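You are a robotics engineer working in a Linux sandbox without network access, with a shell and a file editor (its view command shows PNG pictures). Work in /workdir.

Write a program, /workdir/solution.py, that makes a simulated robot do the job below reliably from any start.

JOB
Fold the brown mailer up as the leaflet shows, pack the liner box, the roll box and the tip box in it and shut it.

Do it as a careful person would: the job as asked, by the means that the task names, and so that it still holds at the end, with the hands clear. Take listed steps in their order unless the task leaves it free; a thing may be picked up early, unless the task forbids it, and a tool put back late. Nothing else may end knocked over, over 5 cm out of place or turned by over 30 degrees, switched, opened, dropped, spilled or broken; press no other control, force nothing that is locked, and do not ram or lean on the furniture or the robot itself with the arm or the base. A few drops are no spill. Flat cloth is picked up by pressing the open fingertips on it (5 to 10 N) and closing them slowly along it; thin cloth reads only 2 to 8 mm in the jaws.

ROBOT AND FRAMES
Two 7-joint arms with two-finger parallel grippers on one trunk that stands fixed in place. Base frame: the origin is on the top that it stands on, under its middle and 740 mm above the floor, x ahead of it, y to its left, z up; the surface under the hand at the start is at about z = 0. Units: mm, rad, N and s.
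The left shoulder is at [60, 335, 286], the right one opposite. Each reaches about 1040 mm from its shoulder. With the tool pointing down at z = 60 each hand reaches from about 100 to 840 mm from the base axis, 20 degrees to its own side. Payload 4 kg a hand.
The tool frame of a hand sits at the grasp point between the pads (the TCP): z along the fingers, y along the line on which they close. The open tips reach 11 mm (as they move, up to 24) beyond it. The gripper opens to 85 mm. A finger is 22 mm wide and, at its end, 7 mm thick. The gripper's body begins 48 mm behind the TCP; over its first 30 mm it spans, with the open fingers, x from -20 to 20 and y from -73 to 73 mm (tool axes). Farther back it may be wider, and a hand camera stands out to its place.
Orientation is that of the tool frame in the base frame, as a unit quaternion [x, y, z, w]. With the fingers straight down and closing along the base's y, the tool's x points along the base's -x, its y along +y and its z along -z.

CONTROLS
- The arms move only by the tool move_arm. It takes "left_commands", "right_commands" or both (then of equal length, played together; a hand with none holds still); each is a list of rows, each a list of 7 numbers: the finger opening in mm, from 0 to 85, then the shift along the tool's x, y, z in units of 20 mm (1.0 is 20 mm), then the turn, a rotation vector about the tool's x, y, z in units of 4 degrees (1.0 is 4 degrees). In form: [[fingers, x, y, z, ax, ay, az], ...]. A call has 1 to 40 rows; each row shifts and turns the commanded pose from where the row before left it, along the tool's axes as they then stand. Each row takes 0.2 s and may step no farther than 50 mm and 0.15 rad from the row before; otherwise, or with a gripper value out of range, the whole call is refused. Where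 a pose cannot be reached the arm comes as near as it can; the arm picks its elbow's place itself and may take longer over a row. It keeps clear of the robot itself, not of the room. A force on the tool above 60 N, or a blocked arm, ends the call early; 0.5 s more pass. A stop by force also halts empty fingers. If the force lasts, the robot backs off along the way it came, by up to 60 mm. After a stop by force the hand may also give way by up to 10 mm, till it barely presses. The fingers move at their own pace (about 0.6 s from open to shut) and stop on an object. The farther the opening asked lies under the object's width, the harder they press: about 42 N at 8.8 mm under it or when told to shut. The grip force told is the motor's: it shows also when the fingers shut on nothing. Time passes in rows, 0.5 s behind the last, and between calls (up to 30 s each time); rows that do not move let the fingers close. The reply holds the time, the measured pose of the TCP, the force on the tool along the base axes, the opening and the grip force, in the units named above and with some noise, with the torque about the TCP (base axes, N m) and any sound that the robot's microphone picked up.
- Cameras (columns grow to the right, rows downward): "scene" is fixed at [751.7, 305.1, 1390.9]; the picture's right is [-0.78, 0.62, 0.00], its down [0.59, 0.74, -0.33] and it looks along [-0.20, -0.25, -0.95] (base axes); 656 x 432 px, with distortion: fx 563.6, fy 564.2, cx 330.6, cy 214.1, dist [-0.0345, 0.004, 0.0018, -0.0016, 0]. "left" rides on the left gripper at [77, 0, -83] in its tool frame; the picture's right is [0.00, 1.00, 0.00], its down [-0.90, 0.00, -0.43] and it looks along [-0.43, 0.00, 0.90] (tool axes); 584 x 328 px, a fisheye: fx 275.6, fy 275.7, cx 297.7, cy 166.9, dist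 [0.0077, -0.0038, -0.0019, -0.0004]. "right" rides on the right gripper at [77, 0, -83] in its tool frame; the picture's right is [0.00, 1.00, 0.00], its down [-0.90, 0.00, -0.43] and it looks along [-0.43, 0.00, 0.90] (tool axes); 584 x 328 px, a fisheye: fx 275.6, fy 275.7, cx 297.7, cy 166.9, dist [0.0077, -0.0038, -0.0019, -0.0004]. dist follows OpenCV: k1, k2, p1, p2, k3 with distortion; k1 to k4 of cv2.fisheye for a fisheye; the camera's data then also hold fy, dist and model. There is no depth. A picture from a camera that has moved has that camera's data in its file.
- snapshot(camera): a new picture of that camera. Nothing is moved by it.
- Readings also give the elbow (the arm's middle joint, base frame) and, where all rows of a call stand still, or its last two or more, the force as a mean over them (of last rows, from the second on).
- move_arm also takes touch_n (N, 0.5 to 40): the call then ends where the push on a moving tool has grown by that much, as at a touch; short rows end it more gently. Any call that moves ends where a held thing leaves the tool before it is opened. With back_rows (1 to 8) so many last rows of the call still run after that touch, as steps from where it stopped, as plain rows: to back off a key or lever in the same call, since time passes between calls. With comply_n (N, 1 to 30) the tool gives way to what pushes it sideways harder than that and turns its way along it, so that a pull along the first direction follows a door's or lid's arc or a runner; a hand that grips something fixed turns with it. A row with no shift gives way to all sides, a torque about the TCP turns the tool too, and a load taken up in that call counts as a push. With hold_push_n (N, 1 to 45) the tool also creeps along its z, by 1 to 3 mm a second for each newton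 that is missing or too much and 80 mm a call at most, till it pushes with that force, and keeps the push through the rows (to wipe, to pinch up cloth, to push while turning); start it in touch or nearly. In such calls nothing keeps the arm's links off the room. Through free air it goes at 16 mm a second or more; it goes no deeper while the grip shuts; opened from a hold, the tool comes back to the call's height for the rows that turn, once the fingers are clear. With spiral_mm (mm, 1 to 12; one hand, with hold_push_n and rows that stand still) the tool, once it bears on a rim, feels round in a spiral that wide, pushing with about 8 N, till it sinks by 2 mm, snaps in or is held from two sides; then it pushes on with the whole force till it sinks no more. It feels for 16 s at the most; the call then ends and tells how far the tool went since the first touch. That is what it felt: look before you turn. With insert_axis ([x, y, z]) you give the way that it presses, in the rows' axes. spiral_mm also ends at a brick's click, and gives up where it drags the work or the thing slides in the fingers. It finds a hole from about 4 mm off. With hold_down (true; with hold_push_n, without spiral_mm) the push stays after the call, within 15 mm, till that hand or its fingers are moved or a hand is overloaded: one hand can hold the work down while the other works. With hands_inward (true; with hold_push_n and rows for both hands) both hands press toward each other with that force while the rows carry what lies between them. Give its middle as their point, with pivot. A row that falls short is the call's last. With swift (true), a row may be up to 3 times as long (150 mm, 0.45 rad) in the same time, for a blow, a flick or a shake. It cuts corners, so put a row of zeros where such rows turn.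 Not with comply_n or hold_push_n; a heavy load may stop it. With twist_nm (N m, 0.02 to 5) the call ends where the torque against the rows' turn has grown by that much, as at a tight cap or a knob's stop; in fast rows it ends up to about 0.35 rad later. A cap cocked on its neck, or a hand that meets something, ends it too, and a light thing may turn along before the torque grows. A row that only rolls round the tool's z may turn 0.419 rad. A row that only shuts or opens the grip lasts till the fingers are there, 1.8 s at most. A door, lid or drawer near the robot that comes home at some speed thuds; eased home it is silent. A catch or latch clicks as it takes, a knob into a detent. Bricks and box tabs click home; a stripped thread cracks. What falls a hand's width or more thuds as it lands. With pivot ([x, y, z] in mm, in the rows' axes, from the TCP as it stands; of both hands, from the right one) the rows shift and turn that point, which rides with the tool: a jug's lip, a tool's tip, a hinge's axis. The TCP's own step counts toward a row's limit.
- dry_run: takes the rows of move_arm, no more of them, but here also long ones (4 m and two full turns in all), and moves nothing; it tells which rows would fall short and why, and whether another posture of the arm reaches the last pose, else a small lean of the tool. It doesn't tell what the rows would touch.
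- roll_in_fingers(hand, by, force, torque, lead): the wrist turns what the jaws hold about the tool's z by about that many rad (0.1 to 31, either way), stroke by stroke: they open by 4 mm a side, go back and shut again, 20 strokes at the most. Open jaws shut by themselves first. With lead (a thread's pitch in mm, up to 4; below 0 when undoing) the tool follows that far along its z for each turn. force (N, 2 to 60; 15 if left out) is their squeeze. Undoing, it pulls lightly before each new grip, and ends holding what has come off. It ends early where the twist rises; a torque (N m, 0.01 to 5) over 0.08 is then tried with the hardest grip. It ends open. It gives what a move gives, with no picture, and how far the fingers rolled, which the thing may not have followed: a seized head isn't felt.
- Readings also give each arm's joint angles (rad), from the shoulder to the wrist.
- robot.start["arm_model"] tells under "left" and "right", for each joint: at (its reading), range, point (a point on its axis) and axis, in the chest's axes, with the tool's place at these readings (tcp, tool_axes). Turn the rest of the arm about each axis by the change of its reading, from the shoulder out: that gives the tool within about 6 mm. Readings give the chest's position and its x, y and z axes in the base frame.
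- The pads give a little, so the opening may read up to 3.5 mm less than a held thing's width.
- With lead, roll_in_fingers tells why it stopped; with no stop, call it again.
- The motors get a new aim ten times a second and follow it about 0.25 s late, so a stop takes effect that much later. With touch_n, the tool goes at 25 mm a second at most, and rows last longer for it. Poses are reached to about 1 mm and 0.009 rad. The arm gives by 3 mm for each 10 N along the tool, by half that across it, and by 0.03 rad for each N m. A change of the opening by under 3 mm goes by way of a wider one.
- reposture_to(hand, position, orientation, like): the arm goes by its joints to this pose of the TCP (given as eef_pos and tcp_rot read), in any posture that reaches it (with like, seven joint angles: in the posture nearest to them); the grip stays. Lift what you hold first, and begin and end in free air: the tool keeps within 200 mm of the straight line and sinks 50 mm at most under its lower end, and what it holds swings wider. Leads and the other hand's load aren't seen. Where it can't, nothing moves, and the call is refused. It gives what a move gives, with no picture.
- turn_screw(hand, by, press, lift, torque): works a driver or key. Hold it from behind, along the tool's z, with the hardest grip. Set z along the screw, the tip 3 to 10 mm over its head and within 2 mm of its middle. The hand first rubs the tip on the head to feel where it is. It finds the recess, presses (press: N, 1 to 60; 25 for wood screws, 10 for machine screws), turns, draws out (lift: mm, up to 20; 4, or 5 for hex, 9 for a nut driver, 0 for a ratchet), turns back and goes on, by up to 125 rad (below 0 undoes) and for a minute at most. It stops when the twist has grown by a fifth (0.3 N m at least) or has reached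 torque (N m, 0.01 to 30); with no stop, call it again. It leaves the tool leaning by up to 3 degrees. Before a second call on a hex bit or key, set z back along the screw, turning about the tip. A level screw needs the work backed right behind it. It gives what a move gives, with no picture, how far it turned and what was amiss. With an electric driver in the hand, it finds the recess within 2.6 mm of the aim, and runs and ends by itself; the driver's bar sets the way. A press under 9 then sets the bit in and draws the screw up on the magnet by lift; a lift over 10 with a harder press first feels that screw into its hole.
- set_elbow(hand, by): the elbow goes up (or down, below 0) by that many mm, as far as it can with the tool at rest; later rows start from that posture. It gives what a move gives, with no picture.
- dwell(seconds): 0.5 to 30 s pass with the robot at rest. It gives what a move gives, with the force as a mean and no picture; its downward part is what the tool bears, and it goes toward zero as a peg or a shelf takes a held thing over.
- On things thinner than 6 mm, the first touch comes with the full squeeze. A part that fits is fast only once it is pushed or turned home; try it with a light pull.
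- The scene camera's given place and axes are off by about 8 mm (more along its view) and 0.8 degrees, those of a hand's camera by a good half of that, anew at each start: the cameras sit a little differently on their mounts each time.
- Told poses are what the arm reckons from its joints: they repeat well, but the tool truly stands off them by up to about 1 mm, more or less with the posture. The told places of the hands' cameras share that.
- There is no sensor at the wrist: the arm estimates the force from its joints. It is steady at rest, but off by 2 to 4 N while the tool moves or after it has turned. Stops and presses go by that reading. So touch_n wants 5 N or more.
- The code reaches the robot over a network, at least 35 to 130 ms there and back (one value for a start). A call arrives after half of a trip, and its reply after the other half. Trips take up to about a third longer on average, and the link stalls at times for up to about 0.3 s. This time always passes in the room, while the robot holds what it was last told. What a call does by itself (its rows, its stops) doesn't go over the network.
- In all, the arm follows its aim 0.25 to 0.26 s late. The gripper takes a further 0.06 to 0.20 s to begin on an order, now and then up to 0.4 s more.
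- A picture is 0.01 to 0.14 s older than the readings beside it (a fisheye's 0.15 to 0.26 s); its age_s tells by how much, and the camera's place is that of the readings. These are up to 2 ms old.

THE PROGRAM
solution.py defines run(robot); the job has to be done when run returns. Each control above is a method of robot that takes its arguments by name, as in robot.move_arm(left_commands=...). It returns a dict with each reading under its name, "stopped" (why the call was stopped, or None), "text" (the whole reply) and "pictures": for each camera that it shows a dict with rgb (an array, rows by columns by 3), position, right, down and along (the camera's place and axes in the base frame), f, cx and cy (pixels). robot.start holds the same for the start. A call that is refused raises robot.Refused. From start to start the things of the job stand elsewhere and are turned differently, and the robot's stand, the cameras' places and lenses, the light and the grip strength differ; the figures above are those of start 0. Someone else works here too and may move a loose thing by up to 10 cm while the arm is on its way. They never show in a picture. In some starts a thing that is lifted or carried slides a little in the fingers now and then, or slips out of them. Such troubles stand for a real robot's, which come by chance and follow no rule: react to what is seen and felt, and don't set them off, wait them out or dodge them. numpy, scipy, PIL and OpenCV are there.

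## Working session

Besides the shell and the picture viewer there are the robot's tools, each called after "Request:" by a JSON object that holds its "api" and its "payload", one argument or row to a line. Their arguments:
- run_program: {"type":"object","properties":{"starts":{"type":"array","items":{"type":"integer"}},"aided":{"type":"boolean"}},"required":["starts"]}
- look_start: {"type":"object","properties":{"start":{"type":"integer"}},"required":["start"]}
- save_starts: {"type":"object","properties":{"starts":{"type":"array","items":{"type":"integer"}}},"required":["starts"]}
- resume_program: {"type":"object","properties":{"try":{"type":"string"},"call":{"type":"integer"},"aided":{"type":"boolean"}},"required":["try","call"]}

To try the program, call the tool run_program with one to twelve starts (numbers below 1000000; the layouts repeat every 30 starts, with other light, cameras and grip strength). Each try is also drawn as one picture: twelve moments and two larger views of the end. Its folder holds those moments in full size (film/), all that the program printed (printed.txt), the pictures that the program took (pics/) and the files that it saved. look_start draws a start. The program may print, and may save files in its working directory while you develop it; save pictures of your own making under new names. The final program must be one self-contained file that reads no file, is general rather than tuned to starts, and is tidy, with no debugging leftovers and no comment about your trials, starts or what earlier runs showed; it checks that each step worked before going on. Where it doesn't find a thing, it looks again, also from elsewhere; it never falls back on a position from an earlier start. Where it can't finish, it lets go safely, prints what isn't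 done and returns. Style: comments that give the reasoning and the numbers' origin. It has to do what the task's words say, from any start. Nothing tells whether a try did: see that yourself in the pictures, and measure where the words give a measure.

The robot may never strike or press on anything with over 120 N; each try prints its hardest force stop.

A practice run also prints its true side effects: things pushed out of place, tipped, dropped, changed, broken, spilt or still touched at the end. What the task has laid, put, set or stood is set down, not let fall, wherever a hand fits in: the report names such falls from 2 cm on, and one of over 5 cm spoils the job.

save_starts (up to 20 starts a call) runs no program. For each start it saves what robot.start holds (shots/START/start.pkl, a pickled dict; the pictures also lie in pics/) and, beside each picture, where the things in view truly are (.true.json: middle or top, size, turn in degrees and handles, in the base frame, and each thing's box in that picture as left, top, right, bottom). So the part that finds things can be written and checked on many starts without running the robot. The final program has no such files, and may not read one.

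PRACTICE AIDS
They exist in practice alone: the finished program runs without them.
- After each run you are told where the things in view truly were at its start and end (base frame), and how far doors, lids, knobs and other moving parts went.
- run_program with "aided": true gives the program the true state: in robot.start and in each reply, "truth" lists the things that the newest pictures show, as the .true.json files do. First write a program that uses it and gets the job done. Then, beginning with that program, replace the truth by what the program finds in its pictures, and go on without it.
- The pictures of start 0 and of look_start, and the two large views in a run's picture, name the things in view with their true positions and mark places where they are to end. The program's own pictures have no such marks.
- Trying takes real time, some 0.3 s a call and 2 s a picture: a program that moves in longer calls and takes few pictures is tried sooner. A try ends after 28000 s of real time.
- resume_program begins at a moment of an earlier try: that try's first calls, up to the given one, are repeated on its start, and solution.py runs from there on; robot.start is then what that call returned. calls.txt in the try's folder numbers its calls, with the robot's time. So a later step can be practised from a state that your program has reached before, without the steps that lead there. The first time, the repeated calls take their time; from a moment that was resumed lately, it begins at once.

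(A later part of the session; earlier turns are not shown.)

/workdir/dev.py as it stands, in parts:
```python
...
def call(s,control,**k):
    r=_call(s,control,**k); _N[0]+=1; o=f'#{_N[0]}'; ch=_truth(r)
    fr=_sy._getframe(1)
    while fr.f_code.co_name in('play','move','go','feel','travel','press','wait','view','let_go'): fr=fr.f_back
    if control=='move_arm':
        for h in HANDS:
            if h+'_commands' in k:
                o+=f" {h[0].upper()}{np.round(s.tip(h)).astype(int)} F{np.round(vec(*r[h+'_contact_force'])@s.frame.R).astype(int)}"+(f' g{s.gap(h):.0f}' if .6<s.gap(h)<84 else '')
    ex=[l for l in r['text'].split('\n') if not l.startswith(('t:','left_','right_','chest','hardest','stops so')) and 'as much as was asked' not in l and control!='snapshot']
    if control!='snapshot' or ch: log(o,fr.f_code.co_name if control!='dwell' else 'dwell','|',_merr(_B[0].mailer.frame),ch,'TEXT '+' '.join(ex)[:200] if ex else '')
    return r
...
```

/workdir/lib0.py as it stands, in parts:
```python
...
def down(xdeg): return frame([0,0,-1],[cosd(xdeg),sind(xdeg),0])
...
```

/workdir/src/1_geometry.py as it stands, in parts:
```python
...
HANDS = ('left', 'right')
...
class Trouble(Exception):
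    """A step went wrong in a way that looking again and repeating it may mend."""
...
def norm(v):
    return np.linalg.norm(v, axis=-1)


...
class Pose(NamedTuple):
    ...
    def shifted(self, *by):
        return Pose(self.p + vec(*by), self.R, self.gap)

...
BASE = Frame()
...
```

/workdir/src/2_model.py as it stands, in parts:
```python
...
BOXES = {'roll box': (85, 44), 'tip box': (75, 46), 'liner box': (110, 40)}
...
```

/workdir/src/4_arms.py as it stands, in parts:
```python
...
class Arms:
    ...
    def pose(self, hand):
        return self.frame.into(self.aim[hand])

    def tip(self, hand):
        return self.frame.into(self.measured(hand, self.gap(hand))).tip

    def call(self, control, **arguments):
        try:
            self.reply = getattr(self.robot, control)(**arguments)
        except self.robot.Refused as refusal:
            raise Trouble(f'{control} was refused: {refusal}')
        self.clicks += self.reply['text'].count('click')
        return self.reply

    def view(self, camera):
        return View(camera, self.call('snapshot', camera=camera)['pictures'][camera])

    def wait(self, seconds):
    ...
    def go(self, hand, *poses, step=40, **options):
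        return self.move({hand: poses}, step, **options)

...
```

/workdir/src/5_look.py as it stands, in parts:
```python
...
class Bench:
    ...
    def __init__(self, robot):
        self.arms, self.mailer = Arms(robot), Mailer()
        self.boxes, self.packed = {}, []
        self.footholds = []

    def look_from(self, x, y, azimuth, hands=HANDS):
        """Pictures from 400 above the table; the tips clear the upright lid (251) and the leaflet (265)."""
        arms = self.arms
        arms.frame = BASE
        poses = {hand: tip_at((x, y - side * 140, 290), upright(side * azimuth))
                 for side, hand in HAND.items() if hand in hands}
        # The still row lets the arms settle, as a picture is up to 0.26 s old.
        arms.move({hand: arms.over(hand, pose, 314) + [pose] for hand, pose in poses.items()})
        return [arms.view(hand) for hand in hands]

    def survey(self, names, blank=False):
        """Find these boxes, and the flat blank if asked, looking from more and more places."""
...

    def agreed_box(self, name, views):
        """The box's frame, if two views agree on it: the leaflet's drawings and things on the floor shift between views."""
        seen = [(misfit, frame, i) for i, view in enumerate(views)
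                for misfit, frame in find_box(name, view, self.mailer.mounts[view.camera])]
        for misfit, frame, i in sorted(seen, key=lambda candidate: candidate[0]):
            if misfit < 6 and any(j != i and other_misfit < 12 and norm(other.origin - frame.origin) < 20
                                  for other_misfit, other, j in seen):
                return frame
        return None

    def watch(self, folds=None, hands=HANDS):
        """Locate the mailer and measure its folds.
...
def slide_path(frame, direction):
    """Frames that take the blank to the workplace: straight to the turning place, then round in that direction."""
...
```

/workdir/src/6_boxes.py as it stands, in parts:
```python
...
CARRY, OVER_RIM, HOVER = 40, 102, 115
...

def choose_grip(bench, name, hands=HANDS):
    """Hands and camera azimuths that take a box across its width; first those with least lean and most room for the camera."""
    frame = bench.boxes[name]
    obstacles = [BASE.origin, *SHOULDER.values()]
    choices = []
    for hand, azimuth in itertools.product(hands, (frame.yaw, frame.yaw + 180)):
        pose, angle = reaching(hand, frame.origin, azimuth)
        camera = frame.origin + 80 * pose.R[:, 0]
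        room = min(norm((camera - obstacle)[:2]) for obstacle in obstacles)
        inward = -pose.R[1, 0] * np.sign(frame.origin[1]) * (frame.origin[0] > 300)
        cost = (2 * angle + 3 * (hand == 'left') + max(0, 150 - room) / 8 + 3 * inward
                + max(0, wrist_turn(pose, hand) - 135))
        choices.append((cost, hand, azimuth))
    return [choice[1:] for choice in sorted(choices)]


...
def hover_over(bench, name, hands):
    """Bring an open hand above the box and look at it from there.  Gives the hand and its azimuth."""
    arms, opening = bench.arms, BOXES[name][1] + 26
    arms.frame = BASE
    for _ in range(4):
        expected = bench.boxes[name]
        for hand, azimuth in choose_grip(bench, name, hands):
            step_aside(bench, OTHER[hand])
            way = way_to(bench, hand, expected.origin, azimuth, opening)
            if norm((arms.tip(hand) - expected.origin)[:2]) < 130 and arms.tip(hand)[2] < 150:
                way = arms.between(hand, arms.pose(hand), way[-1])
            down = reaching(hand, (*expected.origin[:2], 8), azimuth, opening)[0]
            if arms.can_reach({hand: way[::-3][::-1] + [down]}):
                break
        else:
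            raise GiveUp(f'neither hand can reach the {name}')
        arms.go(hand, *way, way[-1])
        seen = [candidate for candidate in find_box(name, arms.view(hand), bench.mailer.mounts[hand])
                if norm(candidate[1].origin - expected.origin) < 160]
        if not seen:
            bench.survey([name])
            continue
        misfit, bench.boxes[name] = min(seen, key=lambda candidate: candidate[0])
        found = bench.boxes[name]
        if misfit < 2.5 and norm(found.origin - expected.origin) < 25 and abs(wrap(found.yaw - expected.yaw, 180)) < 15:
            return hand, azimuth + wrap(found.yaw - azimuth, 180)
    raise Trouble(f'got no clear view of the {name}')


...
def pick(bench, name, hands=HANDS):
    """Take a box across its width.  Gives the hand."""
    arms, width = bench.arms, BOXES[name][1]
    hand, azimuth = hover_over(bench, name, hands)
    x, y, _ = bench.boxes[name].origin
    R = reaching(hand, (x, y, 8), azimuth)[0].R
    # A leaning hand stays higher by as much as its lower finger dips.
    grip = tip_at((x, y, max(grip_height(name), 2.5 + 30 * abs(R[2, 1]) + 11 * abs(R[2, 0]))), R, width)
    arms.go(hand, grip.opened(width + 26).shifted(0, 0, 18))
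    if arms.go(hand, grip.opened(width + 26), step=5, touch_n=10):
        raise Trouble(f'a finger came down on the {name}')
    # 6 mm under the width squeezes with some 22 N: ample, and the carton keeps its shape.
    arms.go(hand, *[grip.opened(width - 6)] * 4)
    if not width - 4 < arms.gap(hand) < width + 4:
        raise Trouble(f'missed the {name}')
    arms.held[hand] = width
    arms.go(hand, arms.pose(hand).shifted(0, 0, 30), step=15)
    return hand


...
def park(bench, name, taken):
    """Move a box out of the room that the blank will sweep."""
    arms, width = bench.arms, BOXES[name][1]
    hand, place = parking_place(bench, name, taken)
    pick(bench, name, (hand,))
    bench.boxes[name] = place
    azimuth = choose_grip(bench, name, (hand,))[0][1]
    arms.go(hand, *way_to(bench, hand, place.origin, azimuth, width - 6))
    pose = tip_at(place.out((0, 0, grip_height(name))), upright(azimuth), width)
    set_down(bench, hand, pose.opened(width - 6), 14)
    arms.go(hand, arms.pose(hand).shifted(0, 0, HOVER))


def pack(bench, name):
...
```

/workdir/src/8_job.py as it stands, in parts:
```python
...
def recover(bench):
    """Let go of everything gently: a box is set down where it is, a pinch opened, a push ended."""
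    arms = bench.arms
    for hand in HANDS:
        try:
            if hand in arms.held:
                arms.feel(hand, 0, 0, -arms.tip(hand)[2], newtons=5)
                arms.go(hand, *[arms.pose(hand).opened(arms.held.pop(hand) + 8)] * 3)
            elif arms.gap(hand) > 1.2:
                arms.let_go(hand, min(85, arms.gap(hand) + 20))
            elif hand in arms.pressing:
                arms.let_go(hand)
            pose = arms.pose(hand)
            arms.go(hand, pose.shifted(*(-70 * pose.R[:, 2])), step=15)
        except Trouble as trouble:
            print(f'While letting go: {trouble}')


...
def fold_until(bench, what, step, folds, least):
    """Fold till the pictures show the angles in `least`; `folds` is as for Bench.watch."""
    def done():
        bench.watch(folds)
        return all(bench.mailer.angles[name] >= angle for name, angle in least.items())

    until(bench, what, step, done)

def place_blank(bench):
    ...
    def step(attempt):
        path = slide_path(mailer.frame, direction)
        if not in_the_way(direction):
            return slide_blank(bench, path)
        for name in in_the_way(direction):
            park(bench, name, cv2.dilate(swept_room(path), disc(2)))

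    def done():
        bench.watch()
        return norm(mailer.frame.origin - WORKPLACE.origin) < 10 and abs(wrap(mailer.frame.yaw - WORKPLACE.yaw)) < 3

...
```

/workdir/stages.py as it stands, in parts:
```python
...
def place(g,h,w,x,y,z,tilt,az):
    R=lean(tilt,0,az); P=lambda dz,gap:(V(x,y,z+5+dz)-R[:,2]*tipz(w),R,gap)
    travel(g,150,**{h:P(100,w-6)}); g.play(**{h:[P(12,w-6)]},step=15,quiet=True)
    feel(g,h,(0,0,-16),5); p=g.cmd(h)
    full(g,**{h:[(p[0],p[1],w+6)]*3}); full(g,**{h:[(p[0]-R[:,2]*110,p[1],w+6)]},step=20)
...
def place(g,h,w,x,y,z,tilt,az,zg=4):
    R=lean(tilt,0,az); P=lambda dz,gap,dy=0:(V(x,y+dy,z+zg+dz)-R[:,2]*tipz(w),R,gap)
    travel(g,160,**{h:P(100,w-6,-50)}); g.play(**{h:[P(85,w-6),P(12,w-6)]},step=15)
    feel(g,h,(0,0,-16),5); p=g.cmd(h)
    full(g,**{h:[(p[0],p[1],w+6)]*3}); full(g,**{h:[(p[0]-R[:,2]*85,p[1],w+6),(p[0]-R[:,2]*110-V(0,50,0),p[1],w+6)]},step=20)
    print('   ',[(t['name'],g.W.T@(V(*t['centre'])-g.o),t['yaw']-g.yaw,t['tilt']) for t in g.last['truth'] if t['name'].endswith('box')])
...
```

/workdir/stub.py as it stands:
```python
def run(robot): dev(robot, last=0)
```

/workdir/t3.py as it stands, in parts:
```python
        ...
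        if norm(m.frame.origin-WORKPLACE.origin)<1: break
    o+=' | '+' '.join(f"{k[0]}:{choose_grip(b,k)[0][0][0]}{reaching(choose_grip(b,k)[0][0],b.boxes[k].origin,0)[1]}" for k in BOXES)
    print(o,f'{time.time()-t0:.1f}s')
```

```bash
cd /workdir; ./lg 041_start3; ./lg 041_start8; ./lg 041_start19 | cut -c1-170
```

```text
##### 041_start3
=== 0 turn the blank after call 0 wall 0
#1 L[375 -33 315] F[-1 0 -2] R[390 -491 316] F[-4 2 -1] unwind | TEXT left joints allow a turn about the tool's z of: [4.014, -2.967] right joints allow a turn about the tool's z of: [3.665, -2.618]
#2 L[240 140 290] F[-2 0 -1] R[240 -140 290] F[-4 1 -2] look_from | TEXT left joints allow a turn about the tool's z of: [5.236, -2.094] right joints allow a turn about the tool's z of: [3.665, -3.84]
#5 L[480 141 290] F[-1 0 -2] R[480 -140 289] F[-4 1 -2] look_from | TEXT left joints allow a turn about the tool's z of: [3.491, -3.491] right joints allow a turn about the tool's z of: [2.793, -4.363]
#8 L[329 140 290] F[0 -2 -1] R[330 -140 290] F[0 0 0] look_from | TEXT left joints allow a turn about the tool's z of: [0.524, -5.585] right joints allow a turn about the tool's z of: [5.585, -1.745]
FIT 0.97 at [353.8 -223.8] 89.5 true-est M[2 -0 y-0] 
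#11 L[145 651 329] F[-1 -1 0] step_aside | M[2 -0 y-0] TEXT left joints allow a turn about the tool's z of: [2.967, -4.363]
#12 R[378 158 115] F[-2 1 0] g70 hover_over | M[2 -0 y-0] TEXT right joints allow a turn about the tool's z of: [4.189, -2.967]
hover_over roll box ('right', np.float64(94.04744708352541)) [379.2 154.9] 94 err [0.2 -3.1] 0
#14 R[379 155 27] F[-2 1 -1] g70 pick | M[2 -0 y-0] TEXT right joints allow a turn about the tool's z of: [4.363, -3.142]
#15 R[379 154 8] F[0 1 1] g70 pick | M[2 -0 y-0] TEXT right joints allow a turn about the tool's z of: [4.363, -3.142]
#16 R[379 154 3] F[0 0 1] g38 pick | M[2 -0 y-0] TEXT right joints allow a turn about the tool's z of: [4.363, -3.142]
Turning the blank: missed the roll box
#17 L[145 651 400] F[0 1 -1] recover | M[2 -0 y-0] TEXT left joints allow a turn about the tool's z of: [2.618, -4.363]
#18 R[379 154 6] F[0 0 0] g58 recover | M[2 -0 y-0] TEXT right joints allow a turn about the tool's z of: [4.363, -3.142]
#19 R[379 155 77] F[0 -1 0] g58 recover | M[2 -0 y-0] TEXT right joints allow a turn about the tool's z of: [4.363, -3.142]
#20 L[325 140 289] F[0 -1 0] R[325 -140 289] F[1 -1 2] look_from | M[2 -0 y-0] TEXT left joints allow a turn about the tool's z of: [0.524, -5.585] right joints allow a turn about the tool's z of: [5.411, -1.745]
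FIT 0.98 at [354. -223.7] 89.5 true-est M[2 0 y-0] 
#23 L[146 651 329] F[-1 0 -1] step_aside | M[2 0 y-0] TEXT left joints allow a turn about the tool's z of: [2.967, -4.363]
#24 R[378 155 115] F[0 0 0] g70 hover_over | M[2 0 y-0] TEXT right joints allow a turn about the tool's z of: [4.189, -2.967]
ABORT KeyError('right_finger_gap') bench.boxes[name]; t=_T.get(name)
 File "solution.py", line 1017, in park
 pick(bench, name, (hand,))
 ~~~~^^^^^^^^^^^^^^^^^^^^^^
 File "solution.py", line 965, in pick
 hand, azimuth = hover_over(bench, name, hands)
 ~~~~~~~~~~^^^^^^^^^^^^^^^^^^^^
 File "solution.py", line 1591, in g
 r=f(bench,name,*a); b=bench.boxes[name]; t=_T.get(name)
 File "solution.py", line 937, in hover_over
 if norm((arms.tip(hand) - expected.origin)[:2]) < 130 and arms.tip(hand)[2] < 150:
 ~~~~~~~~^^^^^^
 File "solution.py", line 564, in tip
 return self.frame.into(self.measured(hand, self.gap(hand))).tip
 ~~~~~~~~^^^^^^
 File "solution.py", line 550, in gap
 return float(np.clip(self.reply[hand + '_finger_gap'], 0, 85))
 ~~~~~~~~~~^^^^^^^^^^^^^^^^^^^^^^
KeyError: 'right_finger_gap'

##### 041_start8
=== 0 turn the blank after call 0 wall 0
#1 L[507 371 306] F[0 -2 -2] R[449 -101 305] F[0 -5 0] unwind | TEXT left joints allow a turn about the tool's z of: [3.142, -4.014] right joints allow a turn about the tool's z of: [2.793, -4.538]
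#2 L[240 140 290] F[0 -3 -2] R[240 -140 290] F[1 -3 1] look_from | TEXT left joints allow a turn about the tool's z of: [3.84, -2.269] right joints allow a turn about the tool's z of: [2.269, -3.84]
#5 L[481 140 290] F[0 -2 -2] R[480 -140 289] F[-2 -4 -1] look_from | TEXT left joints allow a turn about the tool's z of: [4.363, -3.491] right joints allow a turn about the tool's z of: [3.491, -4.363]
#8 L[330 140 290] F[1 0 1] R[330 -140 290] F[2 1 1] look_from | TEXT left joints allow a turn about the tool's z of: [0.524, -5.585] right joints allow a turn about the tool's z of: [5.585, -0.524]
FIT 0.98 at [395.9 87.3] 149.6 true-est M[1 1 y0] 
#12 L[450 -61 290] F[0 0 -1] R[450 -341 290] F[0 -1 1] look_from | M[1 1 y0] TEXT left joints allow a turn about the tool's z of: [1.571, -5.236] right joints allow a turn about the tool's z of: [5.934, -0.524]
FIT 0.98 at [395.7 87.5] 149.7 true-est M[0 1 y0] 
#15 L[146 650 330] F[0 -3 -3] step_aside | M[0 1 y0] TEXT left joints allow a turn about the tool's z of: [1.571, -4.363]
#16 R[106 93 114] F[1 -4 0] g70 hover_over | M[0 1 y0] TEXT right joints allow a turn about the tool's z of: [3.665, -4.014]
hover_over roll box ('right', np.float64(88.02892008162094)) [110.3 94.] 88 err [2.3 -0.] 0
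#18 R[110 94 26] F[0 -2 1] g70 pick | M[0 1 y0] TEXT right joints allow a turn about the tool's z of: [3.84, -4.014]
#19 R[110 94 9] F[1 0 0] g70 pick | M[0 1 y0] TEXT right joints allow a turn about the tool's z of: [3.665, -4.014]
#20 R[110 94 3] F[0 0 0] g44 pick | M[0 1 y0] TEXT right joints allow a turn about the tool's z of: [3.665, -4.014]
#21 R[110 94 33] F[0 -1 -3] g44 pick | M[0 1 y0] TEXT right joints allow a turn about the tool's z of: [3.84, -4.014]
#22 R[89 126 40] F[2 -1 -2] g44 park | M[0 1 y0] TEXT right joints allow a turn about the tool's z of: [3.142, -4.538]
#23 R[90 125 17] F[0 -1 -1] g44 set_down | M[0 1 y0] TEXT right joints allow a turn about the tool's z of: [2.793, -4.538]
#24 R[90 126 3] F[0 -1 -3] g44 set_down | M[0 1 y0] TEXT right joints allow a turn about the tool's z of: [2.793, -4.538]
#25 R[90 126 6] F[0 -1 -2] g58 set_down | M[0 1 y0] TEXT right joints allow a turn about the tool's z of: [2.793, -4.538]
#26 R[89 125 121] F[0 0 -1] g58 park | M[0 1 y0] TEXT right joints allow a turn about the tool's z of: [3.142, -4.538]
park roll box None [90. 125.] 60 err [1. 0.] 0
#27 R[659 -107 115] F[1 0 -1] g72 hover_over | M[0 1 y0] TEXT right joints allow a turn about the tool's z of: [3.84, -2.967]
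hover_over tip box ('right', np.float64(41.735315643369525)) [660.7 -104.5] 42 err [1.7 -1.5] 1
#29 R[660 -106 27] F[0 0 0] g72 pick | M[0 1 y0] TEXT right joints allow a turn about the tool's z of: [3.84, -3.142]
#30 R[660 -107 9] F[0 0 0] g72 pick | M[0 1 y0] TEXT right joints allow a turn about the tool's z of: [3.84, -3.142]
#31 R[660 -107 2] F[0 0 0] g40 pick | M[0 1 y0] TEXT right joints allow a turn about the tool's z of: [3.84, -3.142]
Turning the blank: missed the tip box
#32 L[146 651 400] F[2 -3 -2] recover | M[0 1 y0] TEXT left joints allow a turn about the tool's z of: [1.571, -4.363]
#33 R[660 -107 6] F[0 0 0] g60 recover | M[0 1 y0] TEXT right joints allow a turn about the tool's z of: [3.84, -3.142]
#34 R[660 -106 76] F[0 -1 -2] g60 recover | M[0 1 y0] TEXT right joints allow a turn about the tool's z of: [3.84, -2.967]
#35 L[324 140 290] F[-1 0 0] R[325 -139 290] F[-1 2 0] look_from | M[0 1 y0] TEXT left joints allow a turn about the tool's z of: [0.524, -5.585] right joints allow a turn about the tool's z of: [5.585, -0.524]
FIT 0.96 at [396.1 87.3] 149.7 true-est M[1 1 y0] 
#38 L[144 651 331] F[1 -3 0] step_aside | M[1 1 y0] TEXT left joints allow a turn about the tool's z of: [1.571, -5.585]
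#39 R[661 -103 116] F[1 -2 0] g72 hover_over | M[1 1 y0] TEXT right joints allow a turn about the tool's z of: [3.84, -2.967]
#40 R[661 -103 117] F[1 -3 0] g72 hover_over | M[1 1 y0] TEXT right joints allow a turn about the tool's z of: [3.84, -2.967]
ABORT KeyError('right_finger_gap') bench.boxes[name]; t=_T.get(name)
 File "solution.py", line 1017, in park
 pick(bench, name, (hand,))
 ~~~~^^^^^^^^^^^^^^^^^^^^^^
 File "solution.py", line 965, in pick
 hand, azimuth = hover_over(bench, name, hands)
 ~~~~~~~~~~^^^^^^^^^^^^^^^^^^^^
 File "solution.py", line 1591, in g
 r=f(bench,name,*a); b=bench.boxes[name]; t=_T.get(name)
 File "solution.py", line 937, in hover_over
 if norm((arms.tip(hand) - expected.origin)[:2]) < 130 and arms.tip(hand)[2] < 150:
 ~~~~~~~~^^^^^^
 File "solution.py", line 564, in tip
 return self.frame.into(self.measured(hand, self.gap(hand))).tip
 ~~~~~~~~^^^^^^
 File "solution.py", line 550, in gap
 return float(np.clip(self.reply[hand + '_finger_gap'], 0, 85))
 ~~~~~~~~~~^^^^^^^^^^^^^^^^^^^^^^
KeyError: 'right_finger_gap'

##### 041_start19
=== 0 turn the blank after call 0 wall 0
#1 L[377 -7 306] F[1 -1 1] R[495 -565 306] F[0 2 3] unwind | TEXT left joints allow a turn about the tool's z of: [3.84, -3.142] right joints allow a turn about the tool'
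#2 L[240 140 290] F[2 0 2] R[239 -140 290] F[0 3 3] look_from | TEXT left joints allow a turn about the tool's z of: [5.236, -2.094] right joints allow a turn about the t
#5 L[480 140 290] F[-2 0 2] R[479 -140 290] F[-2 4 3] look_from | TEXT left joints allow a turn about the tool's z of: [3.491, -3.491] right joints allow a turn about the
#8 L[329 140 290] F[2 -2 -3] R[329 -140 290] F[-1 0 -1] look_from | TEXT left joints allow a turn about the tool's z of: [0.524, -5.585] right joints allow a turn about t
FIT 0.98 at [256.9 -189.8] 72.4 true-est M[-0 -0 y-0] 
#11 L[144 651 330] F[3 0 4] step_aside | M[-0 -0 y-0] TEXT left joints allow a turn about the tool's z of: [2.967, -4.363]
#12 R[371 152 115] F[-1 2 0] g70 hover_over | M[-0 -0 y-0] TEXT right joints allow a turn about the tool's z of: [5.236, -2.094]
hover_over roll box ('right', np.float64(151.30226154880594)) [373.2 153.] -29 err [1.2 -0.] 0
#14 R[371 154 28] F[-2 0 1] g70 pick | M[-0 -0 y-0] TEXT right joints allow a turn about the tool's z of: [5.411, -2.094]
#15 R[372 153 10] F[2 0 1] g70 pick | M[-0 -0 y-0] TEXT right joints allow a turn about the tool's z of: [5.411, -2.094]
#16 R[372 153 4] F[1 0 0] g44 pick | M[-0 -0 y-0] TEXT right joints allow a turn about the tool's z of: [5.411, -2.094]
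#17 R[372 153 35] F[2 0 -2] g44 pick | M[-0 -0 y-0] TEXT right joints allow a turn about the tool's z of: [5.236, -2.094]
#18 R[283 209 41] F[1 2 1] g38 park | M[-0 -0 y-0] TEXT right joints allow a turn about the tool's z of: [3.316, -4.189] stopped in row 23 (right hand): the held thing le
Turning the blank: the box slipped out of the fingers
#19 L[146 651 400] F[2 1 -1] recover | M[-0 -0 y-0] TEXT left joints allow a turn about the tool's z of: [2.618, -4.363]
#20 R[284 208 44] F[1 2 1] g58 recover | M[-0 -0 y-0] TEXT right joints allow a turn about the tool's z of: [3.316, -4.189]
#21 R[284 208 114] F[-1 2 -1] g58 recover | M[-0 -0 y-0] TEXT right joints allow a turn about the tool's z of: [3.142, -4.014]
#22 L[325 140 290] F[2 0 0] R[326 -139 290] F[2 -1 -1] look_from | M[-0 -0 y-0] TEXT left joints allow a turn about the tool's z of: [0.524, -5.585] right joints allow a 
FIT 0.97 at [256.9 -189.7] 72.3 true-est M[-0 -0 y-0] 
#25 L[146 649 329] F[1 1 2] step_aside | M[-0 -0 y-0] TEXT left joints allow a turn about the tool's z of: [2.967, -4.363]
#26 R[440 151 116] F[2 4 2] g66 hover_over | M[-0 -0 y-0] TEXT right joints allow a turn about the tool's z of: [3.665, -3.491]
#27 R[440 19 115] F[-1 3 0] g66 hover_over | M[-0 -0 y-0] TEXT right joints allow a turn about the tool's z of: [4.189, -3.491]
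hover_over liner box ('right', np.float64(60.46980908539543)) [440.5 19.6] 60 err [0.5 -0.4] 0
#29 R[441 19 31] F[1 4 1] g66 pick | M[-0 -0 y-0] TEXT right joints allow a turn about the tool's z of: [4.189, -3.665]
#30 R[440 19 14] F[1 -1 0] g66 pick | M[-0 -0 y-0] TEXT right joints allow a turn about the tool's z of: [4.189, -3.665]
#31 R[440 19 9] F[-1 -1 -1] g40 pick | M[-0 -0 y-0] TEXT right joints allow a turn about the tool's z of: [4.189, -3.665]
#32 R[441 20 39] F[0 -3 -2] g40 pick | M[-0 -0 y-0] TEXT right joints allow a turn about the tool's z of: [4.189, -3.665]
#33 R[101 153 41] F[0 -1 -1] g40 park | M[-0 -0 y-0] TEXT right joints allow a turn about the tool's z of: [2.793, -4.712]
#34 R[100 153 22] F[2 -1 0] g40 set_down | M[-0 -0 y-0] TEXT right joints allow a turn about the tool's z of: [2.793, -4.712]
#35 R[101 153 9] F[-1 0 0] g40 set_down | M[-0 -0 y-0] TEXT right joints allow a turn about the tool's z of: [2.793, -4.712]
#36 R[101 153 11] F[-3 0 -1] g54 set_down | M[-0 -0 y-0] TEXT right joints allow a turn about the tool's z of: [2.793, -4.712]
#37 R[100 153 126] F[-2 -1 -1] g54 park | M[-0 -0 y-0] TEXT right joints allow a turn about the tool's z of: [2.793, -4.712]
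park liner box None [100. 155.] 45 err [-1. 1.] 0
#38 L[325 140 290] F[0 -1 0] R[326 -139 290] F[-1 -2 -2] look_from | M[-0 -0 y-0] TEXT left joints allow a turn about the tool's z of: [0.349, -6.283] right joints allow 
FIT 0.95 at [256.4 -189.7] 72.3 true-est M[-0 -1 y-0] 
#41 L[231 2 11] F[1 0 2] R[281 -379 11] F[-2 0 1] slide_blank | M[-0 -1 y-0] TEXT left joints allow a turn about the tool's z of: [3.491, -2.269] right joints allow a tur
#42 L[239 -14 0] F[-2 1 6] R[274 -364 0] F[-2 -3 3] slide_blank | M[-0 -1 y-0] TEXT left joints allow a turn about the tool's z of: [3.316, -2.618] right joints allow a t
#43 L[545 -28 -1] F[-1 -1 -2] R[199 -71 0] F[0 -6 8] slide_blank | M[168 -68 y-87] TEXT left joints allow a turn about the tool's z of: [0.873, -4.014] right joints allow
#44 L[554 -23 41] F[0 -1 -2] R[190 -75 40] F[-3 1 -1] slide_blank | M[-1 1 y1] TEXT left joints allow a turn about the tool's z of: [0.698, -5.236] right joints allow a t
#45 L[323 141 290] F[2 -2 0] R[326 -138 290] F[-2 -3 -3] look_from | M[-1 1 y1] TEXT left joints allow a turn about the tool's z of: [0.524, -5.585] right joints allow a 
#46 L[323 141 290] F[2 -2 0] R[326 -138 290] F[-2 -3 -3] look_from | M[-1 1 y1] TEXT left joints allow a turn about the tool's z of: [0.524, -5.585] right joints allow a 
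FIT 0.92 at [372.2 -48.9] -15.6 true-est M[-0 -0 y1] 
#49 L[270 120 9] F[2 2 3] R[546 44 10] F[-2 -4 -1] slide_blank | M[-0 -0 y1] TEXT left joints allow a turn about the tool's z of: [4.887, -3.84] right joints allow a turn
#50 L[288 116 0] F[-2 3 8] R[528 49 -2] F[-3 -2 -3] slide_blank | M[-0 -0 y1] TEXT left joints allow a turn about the tool's z of: [4.887, -2.967] right joints allow a tu
#51 L[467 125 0] F[-2 2 8] R[472 -121 0] F[0 0 3] slide_blank | M[-48 34 y-72] TEXT left joints allow a turn about the tool's z of: [2.967, -3.84] right joints allow a tu
#52 L[468 134 39] F[2 2 1] R[471 -132 40] F[-2 -2 -2] slide_blank | M[3 -1 y1] TEXT left joints allow a turn about the tool's z of: [2.967, -4.538] right joints allow a t
#53 L[323 141 289] F[2 -1 -1] R[327 -138 289] F[0 -4 -4] look_from | M[3 -1 y1] TEXT left joints allow a turn about the tool's z of: [1.745, -5.585] right joints allow a 
FIT 0.96 at [334.7 -2.] -88.6 true-est M[1 -1 y-0] 
END call 55 wall 265 {}
```

View /workdir/runs/041_start19/film.png

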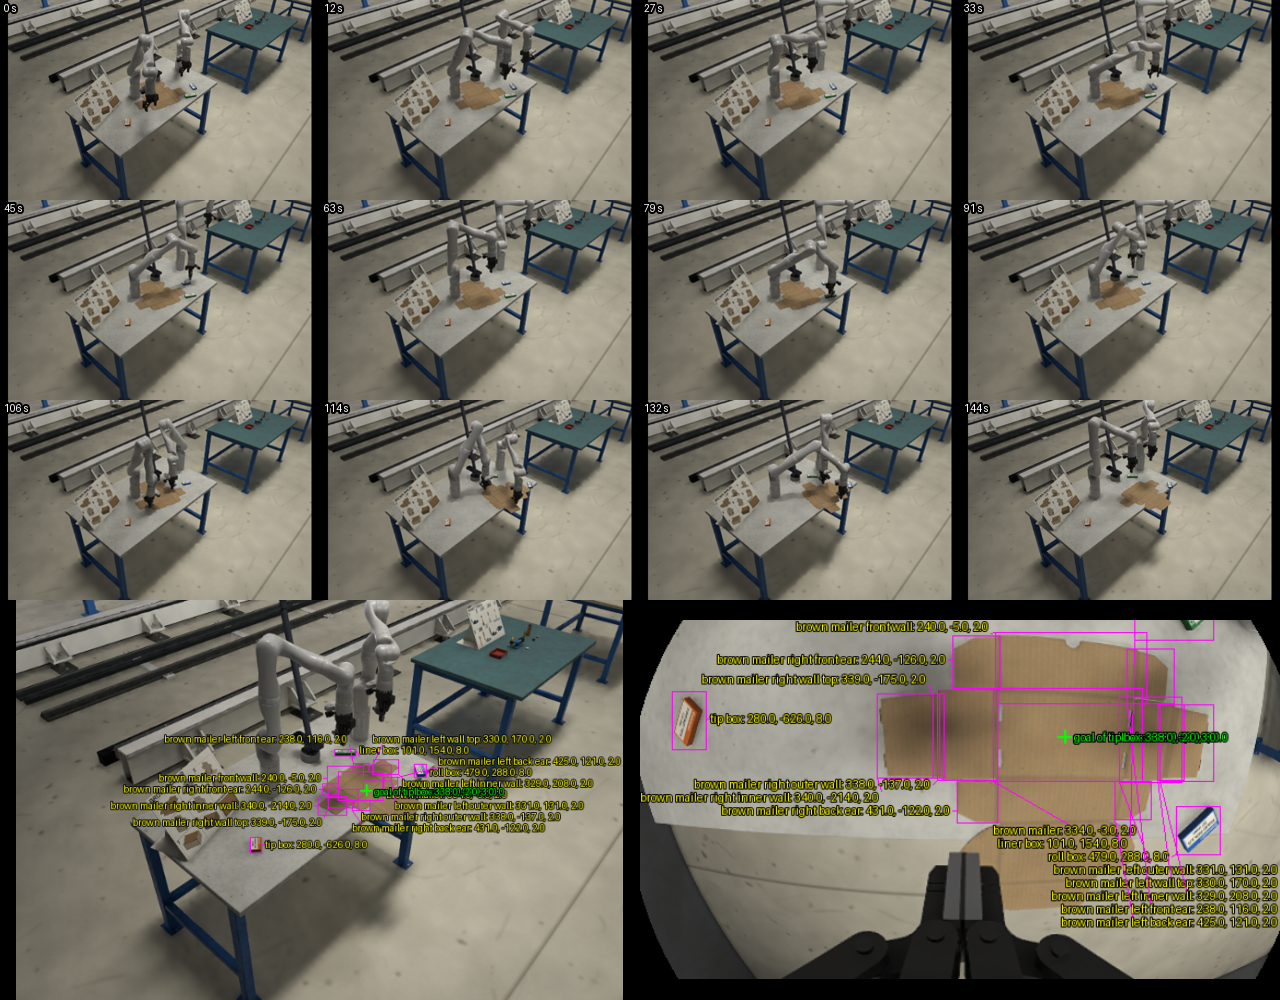

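```bash
cd /workdir; grep -a '^#18' runs/041_start19/log.txt; sed -n 15,26p runs/041_start19/calls.txt | cut -c1-250; cat runs/041_start19/printed.txt; ls runs/041_start19/pics | head -40 | tr '\n' ' '
```

```text
#18 R[283 209  41] F[1 2 1] g38 park | M[-0 -0 y-0]  TEXT right joints allow a turn about the tool's z of: [3.316, -4.189] stopped in row 23 (right hand): the held thing left the tool; the commanded pose is now the measured one
15 34.0 s move_arm
16 35.3 s move_arm
17 37.7 s move_arm
18 38.8 s move_arm
19 43.8 s move_arm
20 45.3 s move_arm
21 46.7 s move_arm
22 48.2 s move_arm
23 54.9 s move_arm
24 55.0 s snapshot
25 55.0 s snapshot
26 63.4 s move_arm
000_left.json 000_left.png 000_right.json 000_right.png 000_scene.json 000_scene.png 004_left.json 004_left.png 005_right.json 005_right.png 008_left.json 008_left.png 009_right.json 009_right.png 012_left.json 012_left.png 013_right.json 013_right.png 019_right.json 019_right.png 032_left.json 032_left.png 033_right.json 033_right.png 040_right.json 040_right.png 055_left.json 055_left.png 056_right.json 056_right.png 067_left.json 067_left.png 068_right.json 068_right.png 077_left.json 077_left.png 078_right.json 078_right.png 
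```

```bash
cd /workdir; python - <<'E'
def sub(f,a,b,n=1):
    s=open(f).read(); assert s.count(a)>=1,(f,a); open(f,'w').write(s.replace(a,b))
sub('src/4_arms.py','''        try:
            self.reply = getattr(self.robot, control)(**arguments)
        except self.robot.Refused as refusal:
            raise Trouble(f'{control} was refused: {refusal}')
        self.clicks += self.reply['text'].count('click')
        return self.reply
''','''        try:
            reply = getattr(self.robot, control)(**arguments)
        except self.robot.Refused as refusal:
            raise Trouble(f'{control} was refused: {refusal}')
        if control != 'snapshot':
            self.reply = reply
        self.clicks += reply['text'].count('click')
        return reply
''')
sub('dev.py',"'hardest','stops so'))","'hardest','stops so','left joints','right joints'))")
# boxes: forget while handled
sub('src/6_boxes.py','''    arms.frame = BASE
    for _ in range(4):
        expected = bench.boxes[name]
''','''    for _ in range(4):
        bench.locate([name])
        arms.frame, expected = BASE, bench.boxes[name]
''')
sub('src/6_boxes.py','''            bench.survey([name])
            continue''','''            del bench.boxes[name]
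            continue''')
sub('src/6_boxes.py','''    x, y, _ = bench.boxes[name].origin
    R = reaching''','''    # From here until it is set down again, nothing is sure about the box's place.
    x, y, _ = bench.boxes.pop(name).origin
    R = reaching''')
sub('src/6_boxes.py','''    bench.boxes[name] = place
    azimuth = choose_grip(bench, name, (hand,))[0][1]
''','''    azimuth = choose_grip(place, (hand,))[0][1]
''')
sub('src/6_boxes.py','''    arms.go(hand, arms.pose(hand).shifted(0, 0, HOVER))
''','''    arms.go(hand, arms.pose(hand).shifted(0, 0, HOVER))
    bench.boxes[name] = place
''')
sub('src/6_boxes.py','def choose_grip(bench, name, hands=HANDS):','def choose_grip(frame, hands):')
sub('src/6_boxes.py','''    frame = bench.boxes[name]
    obstacles''','''    obstacles''')
sub('src/6_boxes.py','choose_grip(bench, name, hands)','choose_grip(expected, hands)')
sub('src/5_look.py','''    def agreed_box(''','''    def locate(self, names):
        missing = [name for name in names if name not in self.boxes]
        if missing:
            self.survey(missing)

    def agreed_box(''')
sub('src/5_look.py','self.boxes, self.packed = {}, []','self.boxes = {}')
sub('src/8_job.py','''        path = slide_path(mailer.frame, direction)
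        if not''','''        bench.locate(BOXES)
        path = slide_path(mailer.frame, direction)
        if not''')
sub('src/8_job.py','''    def done():
        bench.watch()
        return norm(''','''    def done():
        views = bench.watch()
        seen = {name: bench.agreed_box(name, views) for name in BOXES}
        bench.boxes.update({name: frame for name, frame in seen.items() if frame})
        return norm(''')
sub('src/8_job.py','''            pose = arms.pose(hand)
            arms.go(hand, pose.shifted(*(-70 * pose.R[:, 2])), step=15)
''','''            pose = arms.pose(hand)
            if pose.tip[2] < 280:
                arms.go(hand, pose.shifted(*(-70 * pose.R[:, 2])), step=15)
''')
sub('dev.py',"r=f(bench,name,*a); b=bench.boxes[name];","r=f(bench,name,*a); b=bench.boxes.get(name,BASE);")
sub('t3.py',"choose_grip(b,k)","choose_grip(b.boxes[k],HANDS)")
E
echo "def run(robot): dev(robot)" > stub.py; ./mk stub.py; python t3.py | head -3
```

```text
0 dir1 r:r(200,290,165) l:r(125,180,60) | (-124, 134.5)->181 l0 (124, 134.5)->270 l0 | r:r0 t:r4 l:r0 0.4s
1 dir1 r:r(170,240,45) l:r(100,140,60) | (-124, 134.5)->182 l0 (124, 134.5)->270 l0 | r:r0 t:r0 l:r0 0.5s
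2 dir1 l:r(215,305,165) | (-124, 134.5)->181 l0 (124, 134.5)->270 l0 | r:r0 t:r0 l:r0 0.3s
```

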